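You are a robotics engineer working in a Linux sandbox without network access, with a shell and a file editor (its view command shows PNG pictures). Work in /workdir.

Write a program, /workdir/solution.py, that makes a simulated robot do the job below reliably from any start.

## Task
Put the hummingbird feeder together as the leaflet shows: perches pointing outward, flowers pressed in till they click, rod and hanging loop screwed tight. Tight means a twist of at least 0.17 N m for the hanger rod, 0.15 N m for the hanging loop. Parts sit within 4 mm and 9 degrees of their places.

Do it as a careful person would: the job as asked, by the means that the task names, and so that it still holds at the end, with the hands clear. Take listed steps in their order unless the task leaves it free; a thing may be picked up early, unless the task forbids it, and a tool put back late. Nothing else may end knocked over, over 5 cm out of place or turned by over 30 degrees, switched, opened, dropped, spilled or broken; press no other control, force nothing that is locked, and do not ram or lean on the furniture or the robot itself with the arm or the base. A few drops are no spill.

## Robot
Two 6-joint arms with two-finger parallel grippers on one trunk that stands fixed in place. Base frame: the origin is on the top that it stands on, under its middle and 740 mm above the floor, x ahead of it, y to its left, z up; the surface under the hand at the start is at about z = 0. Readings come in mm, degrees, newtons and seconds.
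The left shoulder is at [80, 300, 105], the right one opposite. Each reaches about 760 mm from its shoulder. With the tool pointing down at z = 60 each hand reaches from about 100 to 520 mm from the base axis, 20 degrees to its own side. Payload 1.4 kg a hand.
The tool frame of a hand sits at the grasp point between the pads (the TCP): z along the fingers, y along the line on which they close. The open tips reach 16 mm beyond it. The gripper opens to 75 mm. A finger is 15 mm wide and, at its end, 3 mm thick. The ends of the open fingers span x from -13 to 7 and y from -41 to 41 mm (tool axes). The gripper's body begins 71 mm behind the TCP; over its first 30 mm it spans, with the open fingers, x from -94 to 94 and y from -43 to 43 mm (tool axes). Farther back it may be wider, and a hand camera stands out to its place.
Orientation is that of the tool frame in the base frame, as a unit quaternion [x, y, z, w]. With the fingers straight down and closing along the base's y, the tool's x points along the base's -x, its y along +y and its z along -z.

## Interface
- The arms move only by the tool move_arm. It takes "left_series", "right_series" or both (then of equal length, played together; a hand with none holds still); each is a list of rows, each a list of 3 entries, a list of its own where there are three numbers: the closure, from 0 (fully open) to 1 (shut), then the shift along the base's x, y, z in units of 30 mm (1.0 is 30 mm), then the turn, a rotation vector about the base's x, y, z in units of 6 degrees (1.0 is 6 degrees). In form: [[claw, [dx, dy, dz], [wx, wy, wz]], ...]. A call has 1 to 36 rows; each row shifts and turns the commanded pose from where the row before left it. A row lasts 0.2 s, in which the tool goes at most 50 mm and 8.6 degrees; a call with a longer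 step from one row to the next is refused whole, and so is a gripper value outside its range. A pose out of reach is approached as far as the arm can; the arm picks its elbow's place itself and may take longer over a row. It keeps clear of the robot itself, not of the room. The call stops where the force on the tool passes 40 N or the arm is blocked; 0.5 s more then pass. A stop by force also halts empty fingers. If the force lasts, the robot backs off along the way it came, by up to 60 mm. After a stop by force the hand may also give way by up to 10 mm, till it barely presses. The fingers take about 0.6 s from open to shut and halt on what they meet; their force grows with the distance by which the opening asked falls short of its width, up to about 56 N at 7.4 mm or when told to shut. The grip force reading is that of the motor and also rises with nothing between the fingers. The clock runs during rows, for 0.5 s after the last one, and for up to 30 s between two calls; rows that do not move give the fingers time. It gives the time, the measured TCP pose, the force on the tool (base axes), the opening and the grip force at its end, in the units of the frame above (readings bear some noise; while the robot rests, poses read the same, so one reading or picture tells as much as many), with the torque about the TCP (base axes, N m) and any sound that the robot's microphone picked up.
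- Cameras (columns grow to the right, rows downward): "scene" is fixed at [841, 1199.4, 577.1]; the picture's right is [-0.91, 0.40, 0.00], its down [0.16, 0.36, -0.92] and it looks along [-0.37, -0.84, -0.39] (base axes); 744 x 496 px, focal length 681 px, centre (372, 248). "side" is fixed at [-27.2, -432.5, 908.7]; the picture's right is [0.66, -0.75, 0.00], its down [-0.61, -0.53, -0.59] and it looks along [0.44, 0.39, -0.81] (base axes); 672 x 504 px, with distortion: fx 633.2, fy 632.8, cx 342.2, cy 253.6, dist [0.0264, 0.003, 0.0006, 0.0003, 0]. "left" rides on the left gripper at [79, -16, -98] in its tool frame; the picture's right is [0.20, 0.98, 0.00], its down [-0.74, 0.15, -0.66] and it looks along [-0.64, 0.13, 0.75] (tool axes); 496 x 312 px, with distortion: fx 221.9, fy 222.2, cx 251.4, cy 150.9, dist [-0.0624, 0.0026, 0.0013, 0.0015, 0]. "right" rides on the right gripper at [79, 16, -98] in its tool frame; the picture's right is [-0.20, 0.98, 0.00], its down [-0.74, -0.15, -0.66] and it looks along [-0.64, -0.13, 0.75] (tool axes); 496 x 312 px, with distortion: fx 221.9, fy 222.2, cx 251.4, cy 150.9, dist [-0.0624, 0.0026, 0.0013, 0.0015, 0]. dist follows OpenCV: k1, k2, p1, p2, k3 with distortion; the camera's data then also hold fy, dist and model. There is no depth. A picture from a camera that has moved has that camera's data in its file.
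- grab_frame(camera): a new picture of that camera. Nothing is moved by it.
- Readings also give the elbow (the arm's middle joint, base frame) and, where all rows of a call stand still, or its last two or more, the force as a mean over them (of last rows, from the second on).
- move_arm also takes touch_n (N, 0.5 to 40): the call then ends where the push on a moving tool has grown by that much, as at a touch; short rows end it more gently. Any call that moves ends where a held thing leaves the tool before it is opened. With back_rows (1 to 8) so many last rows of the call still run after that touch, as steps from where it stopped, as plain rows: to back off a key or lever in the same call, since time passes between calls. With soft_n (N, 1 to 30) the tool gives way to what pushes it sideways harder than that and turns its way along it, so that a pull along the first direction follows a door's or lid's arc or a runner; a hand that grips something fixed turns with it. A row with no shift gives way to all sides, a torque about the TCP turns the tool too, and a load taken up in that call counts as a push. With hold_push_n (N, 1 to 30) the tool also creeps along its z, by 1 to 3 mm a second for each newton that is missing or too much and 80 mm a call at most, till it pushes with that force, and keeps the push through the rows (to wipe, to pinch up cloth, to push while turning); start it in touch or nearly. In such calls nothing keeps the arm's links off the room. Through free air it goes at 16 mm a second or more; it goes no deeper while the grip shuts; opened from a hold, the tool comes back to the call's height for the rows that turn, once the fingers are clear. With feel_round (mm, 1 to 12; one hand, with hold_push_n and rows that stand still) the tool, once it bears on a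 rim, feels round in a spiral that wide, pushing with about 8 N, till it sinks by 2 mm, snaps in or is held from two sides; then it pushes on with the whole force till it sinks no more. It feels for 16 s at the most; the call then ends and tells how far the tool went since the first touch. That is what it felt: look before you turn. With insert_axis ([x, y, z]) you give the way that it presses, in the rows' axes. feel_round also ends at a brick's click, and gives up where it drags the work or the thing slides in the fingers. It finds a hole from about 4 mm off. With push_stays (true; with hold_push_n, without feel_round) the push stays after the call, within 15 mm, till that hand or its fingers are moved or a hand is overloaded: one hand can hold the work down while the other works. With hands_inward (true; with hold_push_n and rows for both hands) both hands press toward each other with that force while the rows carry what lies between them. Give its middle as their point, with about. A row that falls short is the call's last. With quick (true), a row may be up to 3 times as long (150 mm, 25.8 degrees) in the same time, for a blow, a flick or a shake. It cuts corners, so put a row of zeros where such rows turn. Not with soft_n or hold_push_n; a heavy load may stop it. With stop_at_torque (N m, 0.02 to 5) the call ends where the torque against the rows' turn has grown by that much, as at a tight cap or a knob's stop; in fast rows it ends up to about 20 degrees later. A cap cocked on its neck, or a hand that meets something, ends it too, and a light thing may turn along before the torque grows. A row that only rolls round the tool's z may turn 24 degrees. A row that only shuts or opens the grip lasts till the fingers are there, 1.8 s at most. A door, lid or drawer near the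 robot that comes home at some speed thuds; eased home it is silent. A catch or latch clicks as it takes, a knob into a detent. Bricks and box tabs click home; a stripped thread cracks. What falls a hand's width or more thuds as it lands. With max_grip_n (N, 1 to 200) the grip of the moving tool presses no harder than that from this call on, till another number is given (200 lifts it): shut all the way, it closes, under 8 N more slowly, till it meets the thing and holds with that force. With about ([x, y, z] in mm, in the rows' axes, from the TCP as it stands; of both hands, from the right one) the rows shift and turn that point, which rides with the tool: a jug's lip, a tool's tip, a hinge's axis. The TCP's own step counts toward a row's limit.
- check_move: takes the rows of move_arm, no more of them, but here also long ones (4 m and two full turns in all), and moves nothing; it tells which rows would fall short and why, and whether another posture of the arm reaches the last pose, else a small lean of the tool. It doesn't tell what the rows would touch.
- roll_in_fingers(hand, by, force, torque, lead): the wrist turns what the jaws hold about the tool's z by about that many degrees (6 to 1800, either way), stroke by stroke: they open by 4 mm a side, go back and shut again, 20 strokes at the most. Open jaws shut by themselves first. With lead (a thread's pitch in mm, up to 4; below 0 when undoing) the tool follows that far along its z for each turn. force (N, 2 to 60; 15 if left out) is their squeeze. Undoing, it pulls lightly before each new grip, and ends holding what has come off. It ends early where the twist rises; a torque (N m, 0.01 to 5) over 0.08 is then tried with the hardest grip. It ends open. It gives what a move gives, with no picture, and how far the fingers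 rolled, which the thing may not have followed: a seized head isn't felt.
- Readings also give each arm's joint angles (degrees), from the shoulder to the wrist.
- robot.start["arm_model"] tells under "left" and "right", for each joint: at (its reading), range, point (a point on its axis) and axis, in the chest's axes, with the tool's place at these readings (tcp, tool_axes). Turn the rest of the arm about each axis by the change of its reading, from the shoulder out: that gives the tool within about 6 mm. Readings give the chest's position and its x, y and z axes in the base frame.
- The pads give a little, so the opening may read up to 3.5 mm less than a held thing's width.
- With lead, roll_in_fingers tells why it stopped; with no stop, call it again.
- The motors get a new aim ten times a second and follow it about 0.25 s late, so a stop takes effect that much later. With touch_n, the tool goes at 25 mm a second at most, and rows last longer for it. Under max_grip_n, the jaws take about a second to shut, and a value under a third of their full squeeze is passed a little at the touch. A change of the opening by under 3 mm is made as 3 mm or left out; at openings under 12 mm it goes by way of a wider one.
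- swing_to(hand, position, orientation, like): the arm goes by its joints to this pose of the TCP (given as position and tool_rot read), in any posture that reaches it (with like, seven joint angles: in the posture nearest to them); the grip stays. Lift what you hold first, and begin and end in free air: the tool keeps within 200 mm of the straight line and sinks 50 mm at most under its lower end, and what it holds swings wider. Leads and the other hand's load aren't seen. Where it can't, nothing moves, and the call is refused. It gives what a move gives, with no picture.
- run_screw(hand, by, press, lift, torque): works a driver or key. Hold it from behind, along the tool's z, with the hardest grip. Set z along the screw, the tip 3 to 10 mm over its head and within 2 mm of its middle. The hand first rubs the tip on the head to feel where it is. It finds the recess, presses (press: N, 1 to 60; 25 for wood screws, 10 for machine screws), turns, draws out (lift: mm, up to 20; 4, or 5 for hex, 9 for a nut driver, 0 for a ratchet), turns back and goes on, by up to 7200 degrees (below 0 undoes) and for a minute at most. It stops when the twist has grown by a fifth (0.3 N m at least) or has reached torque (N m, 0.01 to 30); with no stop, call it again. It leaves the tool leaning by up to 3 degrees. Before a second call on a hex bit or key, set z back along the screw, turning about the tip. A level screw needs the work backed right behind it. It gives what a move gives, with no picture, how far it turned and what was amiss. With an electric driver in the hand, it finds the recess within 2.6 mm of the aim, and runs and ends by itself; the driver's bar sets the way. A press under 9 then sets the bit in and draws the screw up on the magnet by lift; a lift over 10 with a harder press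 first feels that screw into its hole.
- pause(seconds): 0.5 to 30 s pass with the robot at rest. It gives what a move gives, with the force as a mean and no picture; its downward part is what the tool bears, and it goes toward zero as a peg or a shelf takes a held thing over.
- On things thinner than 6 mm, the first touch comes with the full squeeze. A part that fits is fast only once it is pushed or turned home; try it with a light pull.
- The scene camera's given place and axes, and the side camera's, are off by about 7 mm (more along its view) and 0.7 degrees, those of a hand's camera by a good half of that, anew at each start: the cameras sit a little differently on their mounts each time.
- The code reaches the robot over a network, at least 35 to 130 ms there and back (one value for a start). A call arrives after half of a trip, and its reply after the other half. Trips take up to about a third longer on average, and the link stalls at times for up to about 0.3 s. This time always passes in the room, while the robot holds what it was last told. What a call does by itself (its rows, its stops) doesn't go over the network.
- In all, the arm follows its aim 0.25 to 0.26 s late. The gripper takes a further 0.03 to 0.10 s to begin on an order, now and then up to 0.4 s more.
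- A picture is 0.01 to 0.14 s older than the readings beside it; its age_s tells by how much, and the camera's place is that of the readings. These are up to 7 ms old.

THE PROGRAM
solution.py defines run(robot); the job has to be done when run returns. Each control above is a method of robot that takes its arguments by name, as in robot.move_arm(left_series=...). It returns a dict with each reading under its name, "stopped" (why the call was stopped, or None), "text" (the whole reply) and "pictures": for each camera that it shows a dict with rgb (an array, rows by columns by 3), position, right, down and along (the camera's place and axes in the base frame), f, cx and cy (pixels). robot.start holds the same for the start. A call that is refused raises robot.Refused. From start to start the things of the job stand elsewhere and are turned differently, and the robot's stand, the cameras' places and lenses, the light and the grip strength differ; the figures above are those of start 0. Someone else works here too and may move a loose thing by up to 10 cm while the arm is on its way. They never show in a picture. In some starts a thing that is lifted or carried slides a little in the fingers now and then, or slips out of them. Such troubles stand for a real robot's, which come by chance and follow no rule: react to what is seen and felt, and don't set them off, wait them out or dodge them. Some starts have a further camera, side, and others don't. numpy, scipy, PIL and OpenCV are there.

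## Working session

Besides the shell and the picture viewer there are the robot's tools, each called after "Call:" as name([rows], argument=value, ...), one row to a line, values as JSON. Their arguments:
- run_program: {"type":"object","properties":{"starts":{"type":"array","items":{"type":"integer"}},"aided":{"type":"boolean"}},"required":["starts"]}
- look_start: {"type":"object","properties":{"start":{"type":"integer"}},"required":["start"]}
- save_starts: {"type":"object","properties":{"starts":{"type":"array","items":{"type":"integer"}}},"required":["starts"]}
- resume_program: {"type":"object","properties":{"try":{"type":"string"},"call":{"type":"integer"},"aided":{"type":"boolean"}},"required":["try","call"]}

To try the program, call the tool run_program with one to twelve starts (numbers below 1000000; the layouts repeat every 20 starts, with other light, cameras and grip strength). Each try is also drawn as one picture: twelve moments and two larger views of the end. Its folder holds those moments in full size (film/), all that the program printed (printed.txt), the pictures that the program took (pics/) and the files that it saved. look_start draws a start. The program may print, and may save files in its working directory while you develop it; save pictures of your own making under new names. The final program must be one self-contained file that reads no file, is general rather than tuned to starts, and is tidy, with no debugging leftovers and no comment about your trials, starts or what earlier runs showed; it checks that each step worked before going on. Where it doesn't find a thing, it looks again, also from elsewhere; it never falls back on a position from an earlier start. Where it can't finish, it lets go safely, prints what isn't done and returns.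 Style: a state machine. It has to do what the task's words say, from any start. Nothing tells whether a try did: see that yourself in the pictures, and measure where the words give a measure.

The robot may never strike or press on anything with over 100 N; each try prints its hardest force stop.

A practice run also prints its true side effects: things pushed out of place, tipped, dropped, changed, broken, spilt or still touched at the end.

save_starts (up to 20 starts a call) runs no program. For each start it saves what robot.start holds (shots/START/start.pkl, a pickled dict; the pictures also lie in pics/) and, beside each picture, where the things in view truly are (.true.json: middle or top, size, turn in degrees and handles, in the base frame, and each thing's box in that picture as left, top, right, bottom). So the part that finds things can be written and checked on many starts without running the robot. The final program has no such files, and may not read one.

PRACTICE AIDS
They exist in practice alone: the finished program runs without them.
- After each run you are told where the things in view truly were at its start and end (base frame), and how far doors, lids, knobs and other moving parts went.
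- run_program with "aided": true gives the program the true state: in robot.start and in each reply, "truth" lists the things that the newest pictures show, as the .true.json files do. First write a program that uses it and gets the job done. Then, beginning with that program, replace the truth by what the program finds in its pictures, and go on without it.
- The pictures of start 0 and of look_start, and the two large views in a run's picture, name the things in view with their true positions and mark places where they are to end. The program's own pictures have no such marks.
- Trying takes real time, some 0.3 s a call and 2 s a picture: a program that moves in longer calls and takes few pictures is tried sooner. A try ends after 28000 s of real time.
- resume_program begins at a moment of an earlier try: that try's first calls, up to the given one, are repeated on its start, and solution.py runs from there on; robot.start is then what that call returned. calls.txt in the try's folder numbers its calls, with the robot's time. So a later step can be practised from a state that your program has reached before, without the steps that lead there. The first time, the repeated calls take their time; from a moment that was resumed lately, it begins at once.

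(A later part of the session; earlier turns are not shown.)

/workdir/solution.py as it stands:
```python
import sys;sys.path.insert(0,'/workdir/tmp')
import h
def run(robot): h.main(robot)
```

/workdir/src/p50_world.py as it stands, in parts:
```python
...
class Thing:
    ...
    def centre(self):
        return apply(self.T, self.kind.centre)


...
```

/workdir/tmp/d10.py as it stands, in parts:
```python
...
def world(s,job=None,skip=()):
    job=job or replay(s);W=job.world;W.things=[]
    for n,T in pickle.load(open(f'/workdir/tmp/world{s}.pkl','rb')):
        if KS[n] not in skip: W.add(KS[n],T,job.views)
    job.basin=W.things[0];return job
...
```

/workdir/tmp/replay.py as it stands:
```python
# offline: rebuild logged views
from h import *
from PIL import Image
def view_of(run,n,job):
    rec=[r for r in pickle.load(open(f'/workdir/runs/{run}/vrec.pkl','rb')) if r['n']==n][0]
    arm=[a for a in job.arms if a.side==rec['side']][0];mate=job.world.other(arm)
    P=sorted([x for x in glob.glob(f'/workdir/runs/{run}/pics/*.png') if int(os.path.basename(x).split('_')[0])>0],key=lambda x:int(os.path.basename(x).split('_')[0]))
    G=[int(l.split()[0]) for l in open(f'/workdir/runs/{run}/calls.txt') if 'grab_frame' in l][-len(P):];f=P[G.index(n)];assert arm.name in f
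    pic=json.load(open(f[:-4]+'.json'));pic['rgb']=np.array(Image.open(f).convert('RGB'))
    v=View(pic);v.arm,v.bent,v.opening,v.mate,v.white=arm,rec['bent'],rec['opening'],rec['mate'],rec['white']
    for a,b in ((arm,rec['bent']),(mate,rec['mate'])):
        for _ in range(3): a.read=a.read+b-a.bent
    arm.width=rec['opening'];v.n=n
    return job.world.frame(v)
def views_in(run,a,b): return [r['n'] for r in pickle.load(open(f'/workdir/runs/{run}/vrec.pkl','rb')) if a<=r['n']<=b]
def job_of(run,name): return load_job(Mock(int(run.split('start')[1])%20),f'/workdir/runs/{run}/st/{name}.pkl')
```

Call:
run_program(starts=[101,102,103,104,105,106], aided=true)

```text
start 101: the program ran to its end; ended at 2464 s after 1068 calls; force stops 0; side effects: none; picture: runs/055_start101/film.png
truly, at the start (base frame, mm): feeder basin middle [325.0, -72.0, 34.0], turned 67.0 degrees; feeder cover middle [203.0, -449.0, 10.0], turned -150.0 degrees; bird perch middle [228.0, 289.0, 6.0], turned -80.0 degrees; bird perch middle [274.0, 398.0, 6.0], turned 45.0 degrees; bird perch middle [522.0, 197.0, 6.0], turned 1.0 degrees; bird perch middle [163.0, 100.0, 6.0], turned -171.0 degrees; ant moat middle [451.0, -491.0, 10.0], turned 80.0 degrees; feeding flower middle [529.0, 104.0, 11.0], turned 122.0 degrees; feeding flower middle [305.0, 122.0, 10.0], turned 5.0 degrees; feeding flower middle [528.0, -77.0, 11.0], turned -158.0 degrees; feeding flower middle [433.0, 323.0, 10.0], turned 93.0 degrees; hanger rod middle [470.0, -310.0, 66.0], turned -90.0 degrees; hanging loop middle [235.0, -253.0, 8.0], turned -92.0 degrees; leaflet middle [666.0, -94.0, 133.0], turned -92.0 degrees
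truly, at the end (base frame, mm): feeder basin middle [251.0, -28.0, 34.0], turned 96.0 degrees; feeder cover middle [251.0, -29.0, 44.0], turned -84.0 degrees; bird perch middle [351.0, -18.0, 24.0], turned 6.0 degrees; bird perch middle [151.0, -39.0, 24.0], turned -174.0 degrees; bird perch middle [240.0, 71.0, 24.0], turned 96.0 degrees; bird perch middle [262.0, -128.0, 24.0], turned -84.0 degrees; ant moat middle [251.0, -28.0, 139.0], turned 174.0 degrees; feeding flower middle [301.0, -24.0, 40.0], turned 120.0 degrees; feeding flower middle [246.0, 21.0, 40.0], turned 64.0 degrees; feeding flower middle [256.0, -78.0, 40.0], turned -135.0 degrees; feeding flower middle [202.0, -33.0, 40.0], turned 25.0 degrees; hanger rod middle [251.0, -28.0, 107.0], turned 5.0 degrees; hanging loop middle [250.0, -28.0, 174.0], turned 174.0 degrees
line_up: let go on purpose
grasp: the fingers did not close on the perch as they should
grasp: the fingers did not close on the perch as they should
grasp: the fingers did not close on the perch as they should
perch 1 is on
perch 2 is on
perch 3 is on
perch 4 is on
cover 1 is on
flower 1 is on
flower 2 is on
flower 3 is on
flower 4 is on
line_up: let go on purpose
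grasp: the right arm was stopped: stopped in row 8 (right hand): the held thing left the tool; the commanded pose is now the measured one
rod 1 is on
rod is tight, at about 0.40 N m
moat 1 is on
loop 1 is on
loop is tight, at about 0.44 N m
the feeder is together

start 102: the program ran to its end; ended at 2342 s after 1090 calls; force stops 0; side effects: none; picture: runs/055_start102/film.png
truly, at the start (base frame, mm): feeder basin middle [208.0, -33.0, 34.0], turned 5.0 degrees; feeder cover middle [218.0, -325.0, 10.0], turned 163.0 degrees; bird perch middle [119.0, 124.0, 6.0], turned -77.0 degrees; bird perch middle [386.0, 364.0, 15.0], turned -78.0 degrees; bird perch middle [213.0, 309.0, 6.0], turned 79.0 degrees; bird perch middle [241.0, 408.0, 6.0], turned -162.0 degrees; ant moat middle [457.0, -468.0, 10.0], turned -112.0 degrees; feeding flower middle [459.0, 81.0, 11.0], turned -107.0 degrees; feeding flower middle [428.0, 306.0, 11.0], turned -18.0 degrees; feeding flower middle [424.0, -9.0, 11.0], turned -142.0 degrees; feeding flower middle [437.0, -87.0, 11.0], turned -159.0 degrees; hanger rod middle [420.0, -260.0, 66.0], turned -90.0 degrees; hanging loop middle [354.0, -272.0, 8.0], turned -83.0 degrees; leaflet middle [626.0, -65.0, 133.0], turned -88.0 degrees
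truly, at the end (base frame, mm): feeder basin middle [270.0, -11.0, 34.0], turned 35.0 degrees; feeder cover middle [269.0, -11.0, 44.0], turned -145.0 degrees; bird perch middle [327.0, -93.0, 24.0], turned -56.0 degrees; bird perch middle [188.0, -68.0, 24.0], turned -145.0 degrees; bird perch middle [213.0, 72.0, 24.0], turned 125.0 degrees; bird perch middle [352.0, 47.0, 24.0], turned 35.0 degrees; ant moat middle [270.0, -10.0, 139.0], turned -65.0 degrees; feeding flower middle [310.0, 18.0, 40.0], turned -111.0 degrees; feeding flower middle [241.0, 31.0, 40.0], turned -37.0 degrees; feeding flower middle [298.0, -52.0, 40.0], turned -124.0 degrees; feeding flower middle [228.0, -39.0, 40.0], turned -139.0 degrees; hanger rod middle [270.0, -11.0, 107.0], turned -135.0 degrees; hanging loop middle [269.0, -11.0, 174.0], turned 169.0 degrees
perch 1 is on
perch 2 is on
perch 3 is on
perch 4 is on
approach: the cover is not as it was seen
cover 1 is on
line_up: let go on purpose
flower 1 is on
flower 2 is on
flower 3 is on
flower 4 is on
line_up: let go on purpose
lay_down: no free way for the left arm
line_up: the feeder is not where it was
rod 1 is on
rod is tight, at about 0.39 N m
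moat 1 is on
loop 1 is on
loop is tight, at about 0.34 N m
the feeder is together

start 103: the program ran to its end; ended at 1515 s after 697 calls; force stops 0; side effects: none; picture: runs/055_start103/film.png
truly, at the start (base frame, mm): feeder basin middle [417.0, -127.0, 34.0], turned 173.0 degrees; feeder cover middle [297.0, -401.0, 10.0], turned 176.0 degrees; bird perch middle [156.0, 252.0, 6.0], turned -139.0 degrees; bird perch middle [172.0, 192.0, 6.0], turned 65.0 degrees; bird perch middle [333.0, 72.0, 14.0], turned -18.0 degrees; bird perch middle [224.0, -67.0, 6.0], turned 135.0 degrees; ant moat middle [529.0, -478.0, 10.0], turned 34.0 degrees; feeding flower middle [475.0, 303.0, 11.0], turned -72.0 degrees; feeding flower middle [465.0, 161.0, 11.0], turned 39.0 degrees; feeding flower middle [463.0, 59.0, 11.0], turned 14.0 degrees; feeding flower middle [217.0, 37.0, 11.0], turned -5.0 degrees; hanger rod middle [470.0, -310.0, 66.0], turned -90.0 degrees; hanging loop middle [248.0, -168.0, 8.0], turned -12.0 degrees; leaflet middle [669.0, -3.0, 133.0], turned -94.0 degrees
truly, at the end (base frame, mm): feeder basin middle [339.0, -44.0, 34.0], turned 128.0 degrees; feeder cover middle [339.0, -45.0, 44.0], turned -142.0 degrees; bird perch middle [277.0, 35.0, 24.0], turned 128.0 degrees; bird perch middle [418.0, 18.0, 24.0], turned 38.0 degrees; bird perch middle [401.0, -123.0, 24.0], turned -52.0 degrees; bird perch middle [260.0, -106.0, 24.0], turned -143.0 degrees; ant moat middle [529.0, -478.0, 10.0], turned 34.0 degrees; feeding flower middle [308.0, -5.0, 40.0], turned -78.0 degrees; feeding flower middle [378.0, -14.0, 40.0], turned 19.0 degrees; feeding flower middle [369.0, -84.0, 40.0], turned 8.0 degrees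; feeding flower middle [299.0, -75.0, 40.0], turned -36.0 degrees; hanger rod middle [95.0, -37.0, 10.0], turned 18.0 degrees; hanging loop middle [248.0, -168.0, 8.0], turned -12.0 degrees
line_up: let go on purpose
perch 1 is on
perch 2 is on
perch 3 is on
approach: the flower is not as it was seen
perch 4 is on
cover 1 is on
flower 1 is on
flower 2 is on
flower 3 is on
flower 4 is on
line_up: let go on purpose
choose_part: there is no way to take the rod
choose_part: there is no way to take the rod
choose_part: there is no way to take the rod
choose_part: there is no way to take the rod
choose_part: there is no way to take the rod
choose_part: there is no way to take the rod
choose_part: there is no way to take the rod
choose_part: there is no way to take the rod
choose_part: there is no way to take the rod
choose_part: there is no way to take the rod
choose_part: there is no way to take the rod
choose_part: there is no way to take the rod
not done: rod, moat, loop

start 104: the program ran to its end; ended at 2269 s after 988 calls; force stops 0; side effects: none; picture: runs/055_start104/film.png
truly, at the start (base frame, mm): feeder basin middle [324.0, -87.0, 34.0], turned 7.0 degrees; feeder cover middle [202.0, -304.0, 10.0], turned 90.0 degrees; bird perch middle [503.0, 67.0, 6.0], turned -151.0 degrees; bird perch middle [264.0, 358.0, 6.0], turned 180.0 degrees; bird perch middle [490.0, -7.0, 6.0], turned 98.0 degrees; bird perch middle [299.0, 132.0, 6.0], turned -35.0 degrees; ant moat middle [505.0, -196.0, 10.0], turned -24.0 degrees; feeding flower middle [525.0, 198.0, 11.0], turned 73.0 degrees; feeding flower middle [482.0, 150.0, 10.0], turned 69.0 degrees; feeding flower middle [503.0, 277.0, 11.0], turned 158.0 degrees; feeding flower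 middle [503.0, -122.0, 11.0], turned 173.0 degrees; hanger rod middle [470.0, -310.0, 66.0], turned -90.0 degrees; hanging loop middle [535.0, -457.0, 8.0], turned -141.0 degrees; leaflet middle [655.0, -160.0, 133.0], turned -91.0 degrees
truly, at the end (base frame, mm): feeder basin middle [251.0, -31.0, 34.0], turned 6.0 degrees; feeder cover middle [251.0, -31.0, 44.0], turned -174.0 degrees; bird perch middle [240.0, 69.0, 24.0], turned 96.0 degrees; bird perch middle [151.0, -42.0, 24.0], turned -174.0 degrees; bird perch middle [351.0, -20.0, 24.0], turned 6.0 degrees; bird perch middle [262.0, -131.0, 24.0], turned -84.0 degrees; ant moat middle [251.0, -31.0, 139.0], turned 20.0 degrees; feeding flower middle [201.0, -37.0, 40.0], turned 18.0 degrees; feeding flower middle [300.0, -26.0, 40.0], turned 33.0 degrees; feeding flower middle [246.0, 18.0, 40.0], turned 105.0 degrees; feeding flower middle [256.0, -81.0, 40.0], turned -165.0 degrees; hanger rod middle [251.0, -31.0, 107.0], turned -73.0 degrees; hanging loop middle [535.0, -457.0, 8.0], turned -141.0 degrees
perch 1 is on
perch 2 is on
perch 3 is on
perch 4 is on
line_up: let go on purpose
choose_part: there is no way to take the cover
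choose_part: there is no way to take the cover
cover 1 is on
flower 1 is on
flower 2 is on
flower 3 is on
flower 4 is on
rod 1 is on
rod is tight, at about 0.34 N m
line_up: let go on purpose
not done: moat, loop

start 105: the program ran to its end; ended at 1020 s after 468 calls; force stops 0; side effects: none; picture: runs/055_start105/film.png
truly, at the start (base frame, mm): feeder basin middle [413.0, 41.0, 34.0], turned -87.0 degrees; feeder cover middle [196.0, -75.0, 10.0], turned 156.0 degrees; bird perch middle [173.0, 216.0, 6.0], turned -86.0 degrees; bird perch middle [487.0, 278.0, 6.0], turned 153.0 degrees; bird perch middle [255.0, 100.0, 6.0], turned 28.0 degrees; bird perch middle [304.0, 228.0, 15.0], turned 17.0 degrees; ant moat middle [429.0, -136.0, 10.0], turned -144.0 degrees; feeding flower middle [231.0, 169.0, 11.0], turned 93.0 degrees; feeding flower middle [434.0, 438.0, 11.0], turned 146.0 degrees; feeding flower middle [278.0, 337.0, 11.0], turned 141.0 degrees; feeding flower middle [275.0, 401.0, 11.0], turned 22.0 degrees; hanger rod middle [470.0, -210.0, 66.0], turned -90.0 degrees; hanging loop middle [402.0, -362.0, 8.0], turned 140.0 degrees; leaflet middle [668.0, 95.0, 133.0], turned -95.0 degrees
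truly, at the end (base frame, mm): feeder basin middle [341.0, 12.0, 34.0], turned -99.0 degrees; feeder cover middle [342.0, 13.0, 44.0], turned 171.0 degrees; bird perch middle [326.0, -87.0, 24.0], turned -99.0 degrees; bird perch middle [242.0, 28.0, 24.0], turned 171.0 degrees; bird perch middle [440.0, -3.0, 24.0], turned -9.0 degrees; bird perch middle [357.0, 111.0, 24.0], turned 80.0 degrees; ant moat middle [429.0, -136.0, 10.0], turned -144.0 degrees; feeding flower middle [231.0, 169.0, 11.0], turned 93.0 degrees; feeding flower middle [434.0, 438.0, 11.0], turned 146.0 degrees; feeding flower middle [278.0, 337.0, 11.0], turned 141.0 degrees; feeding flower middle [275.0, 401.0, 11.0], turned 22.0 degrees; hanger rod middle [470.0, -210.0, 66.0], turned -90.0 degrees; hanging loop middle [402.0, -362.0, 8.0], turned 140.0 degrees
lay_down: the left arm was stopped: stopped in row 6 (left hand): the held thing left the tool; the commanded pose is now the measured one
perch 1 is on
perch 2 is on
perch 3 is on
perch 4 is on
line_up: let go on purpose
choose_part: there is no way to take the cover
choose_part: there is no way to take the cover
choose_part: there is no way to take the cover
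choose_part: there is no way to take the cover
choose_part: there is no way to take the cover
choose_part: there is no way to take the cover
choose_part: there is no way to take the cover
choose_part: there is no way to take the cover
choose_part: there is no way to take the cover
choose_part: there is no way to take the cover
choose_part: there is no way to take the cover
choose_part: there is no way to take the cover
not done: cover, flower, rod, moat, loop

start 106: the program ran to its end; ended at 931 s after 419 calls; force stops 0; side effects: none; picture: runs/055_start106/film.png
truly, at the start (base frame, mm): feeder basin middle [300.0, -100.0, 34.0], turned -179.0 degrees; feeder cover middle [298.0, -327.0, 10.0], turned 166.0 degrees; bird perch middle [161.0, 143.0, 6.0], turned -176.0 degrees; bird perch middle [290.0, 375.0, 6.0], turned 138.0 degrees; bird perch middle [488.0, 157.0, 6.0], turned 40.0 degrees; bird perch middle [286.0, 261.0, 6.0], turned 100.0 degrees; ant moat middle [502.0, -250.0, 10.0], turned 60.0 degrees; feeding flower middle [485.0, 4.0, 11.0], turned 46.0 degrees; feeding flower middle [401.0, 48.0, 11.0], turned -66.0 degrees; feeding flower middle [497.0, 304.0, 11.0], turned -63.0 degrees; feeding flower middle [310.0, 87.0, 11.0], turned -53.0 degrees; hanger rod middle [470.0, -310.0, 66.0], turned -90.0 degrees; hanging loop middle [546.0, -397.0, 8.0], turned -120.0 degrees; leaflet middle [658.0, 2.0, 133.0], turned -89.0 degrees
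truly, at the end (base frame, mm): feeder basin middle [237.0, -31.0, 34.0], turned -164.0 degrees; feeder cover middle [309.0, -71.0, 45.0], turned -163.0 degrees; bird perch middle [263.0, -128.0, 25.0], turned -82.0 degrees; bird perch middle [141.0, -60.0, 24.0], turned -164.0 degrees; bird perch middle [209.0, 65.0, 24.0], turned 106.0 degrees; bird perch middle [332.0, -1.0, 25.0], turned 25.0 degrees; ant moat middle [502.0, -250.0, 10.0], turned 60.0 degrees; feeding flower middle [485.0, 4.0, 11.0], turned 46.0 degrees; feeding flower middle [401.0, 48.0, 11.0], turned -66.0 degrees; feeding flower middle [497.0, 304.0, 11.0], turned -63.0 degrees; feeding flower middle [310.0, 87.0, 11.0], turned -53.0 degrees; hanger rod middle [470.0, -310.0, 66.0], turned -90.0 degrees; hanging loop middle [546.0, -397.0, 8.0], turned -120.0 degrees
perch 1 is on
perch 2 is on
perch 3 is on
perch 4 is on
line_up: let go on purpose
choose_part: there is no way to take the cover
choose_part: there is no way to take the cover
choose_part: there is no way to take the cover
choose_part: there is no way to take the cover
choose_part: there is no way to take the cover
choose_part: there is no way to take the cover
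choose_part: there is no way to take the cover
choose_part: there is no way to take the cover
choose_part: there is no way to take the cover
choose_part: there is no way to take the cover
choose_part: there is no way to take the cover
choose_part: there is no way to take the cover
not done: cover, flower, rod, moat, loop
```

```bash
cd /workdir/tmp && python brief.py 055_start101 055_start102 055_start103 055_start104 055_start105 055_start106 | grep -E "^==|LETGO|!!| lay |rod |loop " | cut -c1-620
```

```text
== 055_start101
68 basin r lay w14 c3.4 t14/14:
90 perch l mount w13.3 c2.2 t13/22: L LETGO perch 1.0 [ 260. -111.   77.] [([228.0, 289.0, 6.0], 37), ([274.0, 398.0, 6.0], 37), ([522.0, 197.0, 6.0], 37), ([263.0, -129.0, 24.0], 3)] !!(let go on purpose @103) R S
119 perch r mount w13.3 c1.4 t0/0: !!(the fingers did not close on the perch as they should @122) R S
139 perch r mount w13.3 c1.4 t0/0: !!(the fingers did not close on the perch as they should @142) R S
159 perch r mount w13.3 c1.5 t0/0: !!(the fingers did not close on the perch as they should @162) R S
279 perch l lay w13.3 c5.4 t22/22: S
500 rod r mount w5.5 c1.9 t22/22: L LETGO rod 0.0 [ 465. -309.  152.] [([470.0, -310.0, 66.0], 0)] !!(let go on purpose @511) R S S S
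561 rod r mount w5.5 c1.9 t22/22: !!(the right arm was stopped: stopped in row 8 (right hand): the held thing left the tool; th @564) R S S S S S S S S S S S
708 rod r mount w24.2 c5.0 t6/37: Lh[2.0] p3=2.3 Tssssssssssssssssssssssssssss| 182:-0.01 177:0.06 172:0.30 167:0.41 161:0.46 {rod-basin 280 loop-rod 252 basin 96}
942 loop r lay w19.7 c15.6 t10/7: S
966 loop r mount w19.7 c7.0 t41/59: LWh[0.3] p3=1.7 Tsssssss| T 27:-0.03 22:0.04 17:0.23 11:0.35 5:0.33 -0:0.38 -6:0.50 {rod-basin 269 loop-rod 169 basin 96} I end call 1068 t 2464 cpu 149 wall 2306 mem 599
== 055_start102
80 basin l lay w14 c2.8 t15/15:
231 cover r mount w33.5 c1.2 t15/14: !!(the cover is not as it was seen @231) R S
266 flower l mount w30 c1.3 t7/7: L LETGO flower 1.0 [236.  31.  84.] [([459.0, 81.0, 11.0], 0), ([239.0, 31.0, 41.0], 0), ([424.0, -9.0, 11.0], 0), ([437.0, -87.0, 11.0], 0)] !!(let go on purpose @278) R S
401 flower l lay w30 c44.7 t45/45: S
469 rod r mount w5.5 c1.6 t22/22: L <thud> LETGO rod 0.5 [ 351. -100.  230.] [([455.0, -31.0, 10.0], 93)] !!(let go on purpose @480) R S
495 rod l lay w24.2 c31.5 t25/41:
500 rod l mount w24.2 c20.0 t29/67: L S
524 rod l lay w24.2 c46.5 t13/12: S
546 rod r mount w24.2 c8.2 t33/60: L S
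573 rod r mount w24.2 c9.5 t32/60: Lhh[7.7]hh[7.2] L S
618 rod l lay w24.2 c30.6 t26/37: !!(no free way for the left arm @629) R S
646 rod l mount w24.2 c14.7 t32/59: L !!(the feeder is not where it was @656) R FF Lhhh[10.6]h[10.3] LWhh[2.4] p3=2.4 Tsssssssssssssssssssssssssssssssssssssssss| 67:-0.02 62:0.05 56:0.24 51:0.25 45:0.33 39:0.45 33:0.35 {rod-basin 200 loop-rod 42 basin 35}
973 loop r mount w19.7 c7.1 t42/59:
977 loop r mount w19.7 c6.8 t41/59: LWh[7.9]h[8.4]h[4.0] p3=0.4 Tsssssss| T 22:-0.02 17:0.08 12:0.26 6:0.26 1:0.31 -5:0.40 -11:0.40 {rod-basin 190 loop-rod 304 basin 35} I end call 1090 t 2342 cpu 99 wall 2360 mem 483
== 055_start103
69 basin r lay w14 c10.1 t14/14:
93 perch r mount w13.3 c2.4 t21/14: L LETGO perch 70 [290.  26. 119.] [([156.0, 252.0, 6.0], 37), ([172.0, 192.0, 6.0], 37), ([333.0, 72.0, 14.0], 90), ([218.0, 26.0, 6.0], 37)] !!(let go on purpose @103) R S S S
176 perch l lay w13.3 c4.6 t8/7: S
253 perch r lay w5.7 c17.2 t42/42: S
304 flower l lay w30 c20.9 t7/7: !!(the flower is not as it was seen @304) R S
319 flower r lay w30 c21.4 t19/22: S
541 rod r mount w5.5 c2.1 t22/22: L LETGO rod 1.0 [335. -45. 180.] [([100.0, -36.0, 10.0], 93)] !!(let go on purpose @553) R S S !!(there is no way to take the rod @575) R S !!(there is no way to take the rod @587) R S !!(there is no way to take the rod @597) R S !!(there is no way to take the rod @607) R S !!(there is no way to take the rod @618) R S !!(there is no way to take the rod @628) R S !!(there is no way to take the rod @638) R S !!(there is no way to take the rod @648) R S !!(there is no way to take the rod @658) R S !!(there is no way to take the rod @670) R S !!(there is no way to take the rod @682) 
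== 055_start104
85 basin r lay w14 c3.2 t14/14:
180 perch l lay w13.3 c9.0 t29/30: S
234 cover r mount w33.5 c1.2 t15/14: L LETGO cover 0.5 [ 292. -164.  165.] [([315.0, -180.0, 32.0], 17)] !!(let go on purpose @246) R S !!(there is no way to take the cover @262) R S !!(there is no way to take the cover @272) R S
407 flower l lay w30 c8.4 t12/44: S
458 rod r mount w5.5 c2.5 t22/22: Lhh[1.4] p3=0.2 Tsssssssssssssssssssssssssssssssssssss| -13:-0.03 -18:0.04 -24:0.22 -30:0.22 -35:0.34 -41:0.40 -47:0.39 {rod-basin 281 loop-rod 292 basin 6}
686 moat r mount w49.4 c2.7 t22/22: L LETGO moat 1.0 [248. -32. 195.] [([251.0, -31.0, 139.0], 0)] !!(let go on purpose @697) R S S S S S S S S S S S S S S S R end call 988 t 2269 cpu 158 wall 2073 mem 645
== 055_start105
70 basin l lay w14 c7.8 t14/14: !!(the left arm was stopped: stopped in row 6 (left hand): the held thing left the tool; the  @80) R FF
92 basin l lay w14 c6.5 t14/14:
210 perch l lay w13.3 c54.9 t0/56: S
232 perch l lay w13.3 c38.5 t37/47:
236 perch l lay w13.3 c54.9 t14/63: S
260 perch r lay w13.3 c39.8 t30/51: S
313 cover r mount w33.5 c1.3 t14/14: L LETGO cover 1.0 [339.  10. 106.] [([342.0, 13.0, 44.0], 0)] !!(let go on purpose @324) R S !!(there is no way to take the cover @340) R S !!(there is no way to take the cover @350) R S !!(there is no way to take the cover @360) R S !!(there is no way to take the cover @370) R S !!(there is no way to take the cover @380) R S S !!(there is no way to take the cover @396) R S !!(there is no way to take the cover @406) R S !!(there is no way to take the cover @416) R S !!(there is no way to take the cover @426) R S !!(there is no way to take the cover @436) R S !!(there is no way
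== 055_start106
70 basin r lay w14 c3.2 t7/7:
195 perch l lay w13.3 c8.0 t22/22: S
254 cover r mount w33.5 c0.9 t7/7: L LETGO cover 80 [281. -64. 140.] [([309.0, -71.0, 45.0], 29)] !!(let go on purpose @264) R S !!(there is no way to take the cover @280) R S !!(there is no way to take the cover @290) R S !!(there is no way to take the cover @300) R S !!(there is no way to take the cover @310) R S !!(there is no way to take the cover @320) R S !!(there is no way to take the cover @330) R S !!(there is no way to take the cover @340) R S !!(there is no way to take the cover @350) R S S !!(there is no way to take the cover @366) R S S !!(there is no way to take the cover @382) R S S !!(there is no 
```

```bash
cd /workdir/tmp && cat > s20.py <<'E'
from replay import *
for run,kind in (('055_start103',ROD),('055_start104',COVER),('055_start105',COVER),('055_start106',COVER)):
    S=sorted([s for s in os.listdir(f'/workdir/runs/{run}/st') if 'choose_part' in s],key=lambda s:int(s.split('_')[0]))
    print(run)
    for s in S[-14:]:
        job=job_of(run,s[:-4]);print('  ',s,[(t.centre.round(),t.T[2,:3].round(2),t.place is not None) for t in job.world.all(kind)])
E
python s20.py
```

```text
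055_start103
   502_choose_part.pkl [(array([ 469., -310.,   66.]), array([-0., -0.,  1.]), False)]
   541_choose_part.pkl [(array([ 469., -310.,   66.]), array([-0., -0.,  1.]), False)]
   575_choose_part.pkl [(array([ 94., -37.,  10.]), array([ 0.97,  0.22, -0.05]), False)]
   587_choose_part.pkl [(array([ 95., -38.,  10.]), array([-0.26,  0.96, -0.05]), False)]
   597_choose_part.pkl [(array([ 95., -39.,  10.]), array([-0.43,  0.9 , -0.05]), False)]
   607_choose_part.pkl [(array([ 95., -37.,  10.]), array([ 1.  , -0.08, -0.05]), False)]
   618_choose_part.pkl [(array([ 95., -38.,  11.]), array([-0.2 ,  0.98, -0.04]), False)]
   628_choose_part.pkl [(array([ 95., -38.,  10.]), array([ 0.98,  0.18, -0.04]), False)]
   638_choose_part.pkl [(array([ 94., -38.,  11.]), array([-0.37,  0.93, -0.04]), False)]
   648_choose_part.pkl [(array([ 95., -37.,  10.]), array([ 0.97,  0.25, -0.05]), False)]
   658_choose_part.pkl [(array([ 94., -37.,  11.]), array([ 0.93,  0.35, -0.04]), False)]
   670_choose_part.pkl [(array([ 95., -37.,  10.]), array([-0.14,  0.99, -0.05]), False)]
   682_choose_part.pkl [(array([ 95., -37.,  10.]), array([-0.31,  0.95, -0.05]), False)]
   692_choose_part.pkl [(array([ 92., -41.,  16.]), array([-0.64,  0.77,  0.07]), False)]
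055_start104
   157_choose_part.pkl [(array([ 201., -306.,   10.]), array([-0.,  0.,  1.]), False)]
   180_choose_part.pkl [(array([ 201., -306.,   10.]), array([-0.,  0.,  1.]), False)]
   203_choose_part.pkl [(array([ 201., -306.,   10.]), array([-0.,  0.,  1.]), False)]
   234_choose_part.pkl [(array([ 201., -306.,   10.]), array([-0.,  0.,  1.]), False)]
   262_choose_part.pkl [(array([ 312., -177.,   18.]), array([ 0.15, -0.26, -0.96]), False)]
   272_choose_part.pkl [(array([ 312., -177.,   18.]), array([-0.19,  0.22, -0.96]), False)]
   282_choose_part.pkl [(array([ 314., -180.,   32.]), array([0.1 , 0.28, 0.95]), False)]
   310_choose_part.pkl [(array([250., -29.,  44.]), array([ 0., -0.,  1.]), True)]
   343_choose_part.pkl [(array([250., -31.,  45.]), array([0., 0., 1.]), True)]
   376_choose_part.pkl [(array([251., -30.,  44.]), array([-0.,  0.,  1.]), True)]
   407_choose_part.pkl [(array([251., -29.,  45.]), array([-0., -0.,  1.]), True)]
   431_choose_part.pkl [(array([251., -29.,  45.]), array([-0., -0.,  1.]), True)]
   458_choose_part.pkl [(array([251., -30.,  44.]), array([ 0., -0.,  1.]), True)]
   686_choose_part.pkl [(array([248., -31.,  44.]), array([-0.  ,  0.01,  1.  ]), True)]
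055_start105
   286_choose_part.pkl [(array([195., -75.,  10.]), array([0., 0., 1.]), False)]
   313_choose_part.pkl [(array([195., -75.,  10.]), array([0., 0., 1.]), False)]
   340_choose_part.pkl [(array([341.,  13.,  31.]), array([ 0.,  0., -1.]), False)]
   350_choose_part.pkl [(array([341.,  12.,  31.]), array([ 0., -0., -1.]), False)]
   360_choose_part.pkl [(array([341.,  13.,  31.]), array([-0., -0., -1.]), False)]
   370_choose_part.pkl [(array([341.,  11.,  27.]), array([ 0., -0., -1.]), False)]
   380_choose_part.pkl [(array([341.,  13.,  32.]), array([-0., -0., -1.]), False)]
   396_choose_part.pkl [(array([341.,  12.,  31.]), array([ 0., -0., -1.]), False)]
   406_choose_part.pkl [(array([341.,  12.,  30.]), array([-0.,  0., -1.]), False)]
   416_choose_part.pkl [(array([342.,  13.,  31.]), array([-0.,  0., -1.]), False)]
   426_choose_part.pkl [(array([342.,  13.,  31.]), array([ 0., -0., -1.]), False)]
   436_choose_part.pkl [(array([341.,  13.,  31.]), array([-0.,  0., -1.]), False)]
   446_choose_part.pkl [(array([341.,  13.,  31.]), array([ 0.,  0., -1.]), False)]
   462_choose_part.pkl [(array([341.,  13.,  31.]), array([-0., -0., -1.]), False)]
055_start106
   218_choose_part.pkl [(array([ 296., -327.,   10.]), array([ 0., -0.,  1.]), False)]
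   254_choose_part.pkl [(array([ 296., -327.,   10.]), array([ 0., -0.,  1.]), False)]
   280_choose_part.pkl [(array([303., -67.,  32.]), array([ 0.43,  0.21, -0.88]), False)]
   290_choose_part.pkl [(array([303., -67.,  33.]), array([ 0.31,  0.37, -0.87]), False)]
   300_choose_part.pkl [(array([302., -67.,  33.]), array([ 0.42, -0.24, -0.87]), False)]
   310_choose_part.pkl [(array([302., -67.,  33.]), array([ 0.16, -0.46, -0.88]), False)]
   320_choose_part.pkl [(array([303., -67.,  33.]), array([ 0.41, -0.25, -0.88]), False)]
   330_choose_part.pkl [(array([303., -67.,  32.]), array([ 0.48,  0.08, -0.88]), False)]
   340_choose_part.pkl [(array([303., -67.,  32.]), array([ 0.38, -0.28, -0.88]), False)]
   350_choose_part.pkl [(array([303., -67.,  33.]), array([ 0.38,  0.3 , -0.87]), False)]
   366_choose_part.pkl [(array([303., -67.,  32.]), array([ 0.25, -0.41, -0.88]), False)]
   382_choose_part.pkl [(array([303., -67.,  33.]), array([ 0.46, -0.16, -0.88]), False)]
   398_choose_part.pkl [(array([303., -67.,  33.]), array([ 0.48,  0.03, -0.87]), False)]
   414_choose_part.pkl [(array([302., -67.,  33.]), array([ 0.42, -0.24, -0.88]), False)]
```

```bash
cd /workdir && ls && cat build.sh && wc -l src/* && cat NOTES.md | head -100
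```

```text
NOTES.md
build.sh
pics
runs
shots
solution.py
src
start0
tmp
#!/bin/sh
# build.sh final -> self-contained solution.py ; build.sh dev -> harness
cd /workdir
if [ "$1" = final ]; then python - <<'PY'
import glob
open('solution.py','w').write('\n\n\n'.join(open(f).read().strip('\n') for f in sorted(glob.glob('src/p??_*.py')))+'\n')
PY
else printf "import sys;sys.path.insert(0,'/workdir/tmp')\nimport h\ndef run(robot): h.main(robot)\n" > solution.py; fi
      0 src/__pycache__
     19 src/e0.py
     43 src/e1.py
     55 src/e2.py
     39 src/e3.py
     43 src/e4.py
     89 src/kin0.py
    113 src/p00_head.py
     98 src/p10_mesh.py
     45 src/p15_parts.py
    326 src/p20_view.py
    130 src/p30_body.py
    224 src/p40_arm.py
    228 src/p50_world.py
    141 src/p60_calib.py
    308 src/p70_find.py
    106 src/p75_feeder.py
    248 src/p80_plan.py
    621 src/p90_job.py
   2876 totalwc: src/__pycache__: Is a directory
```

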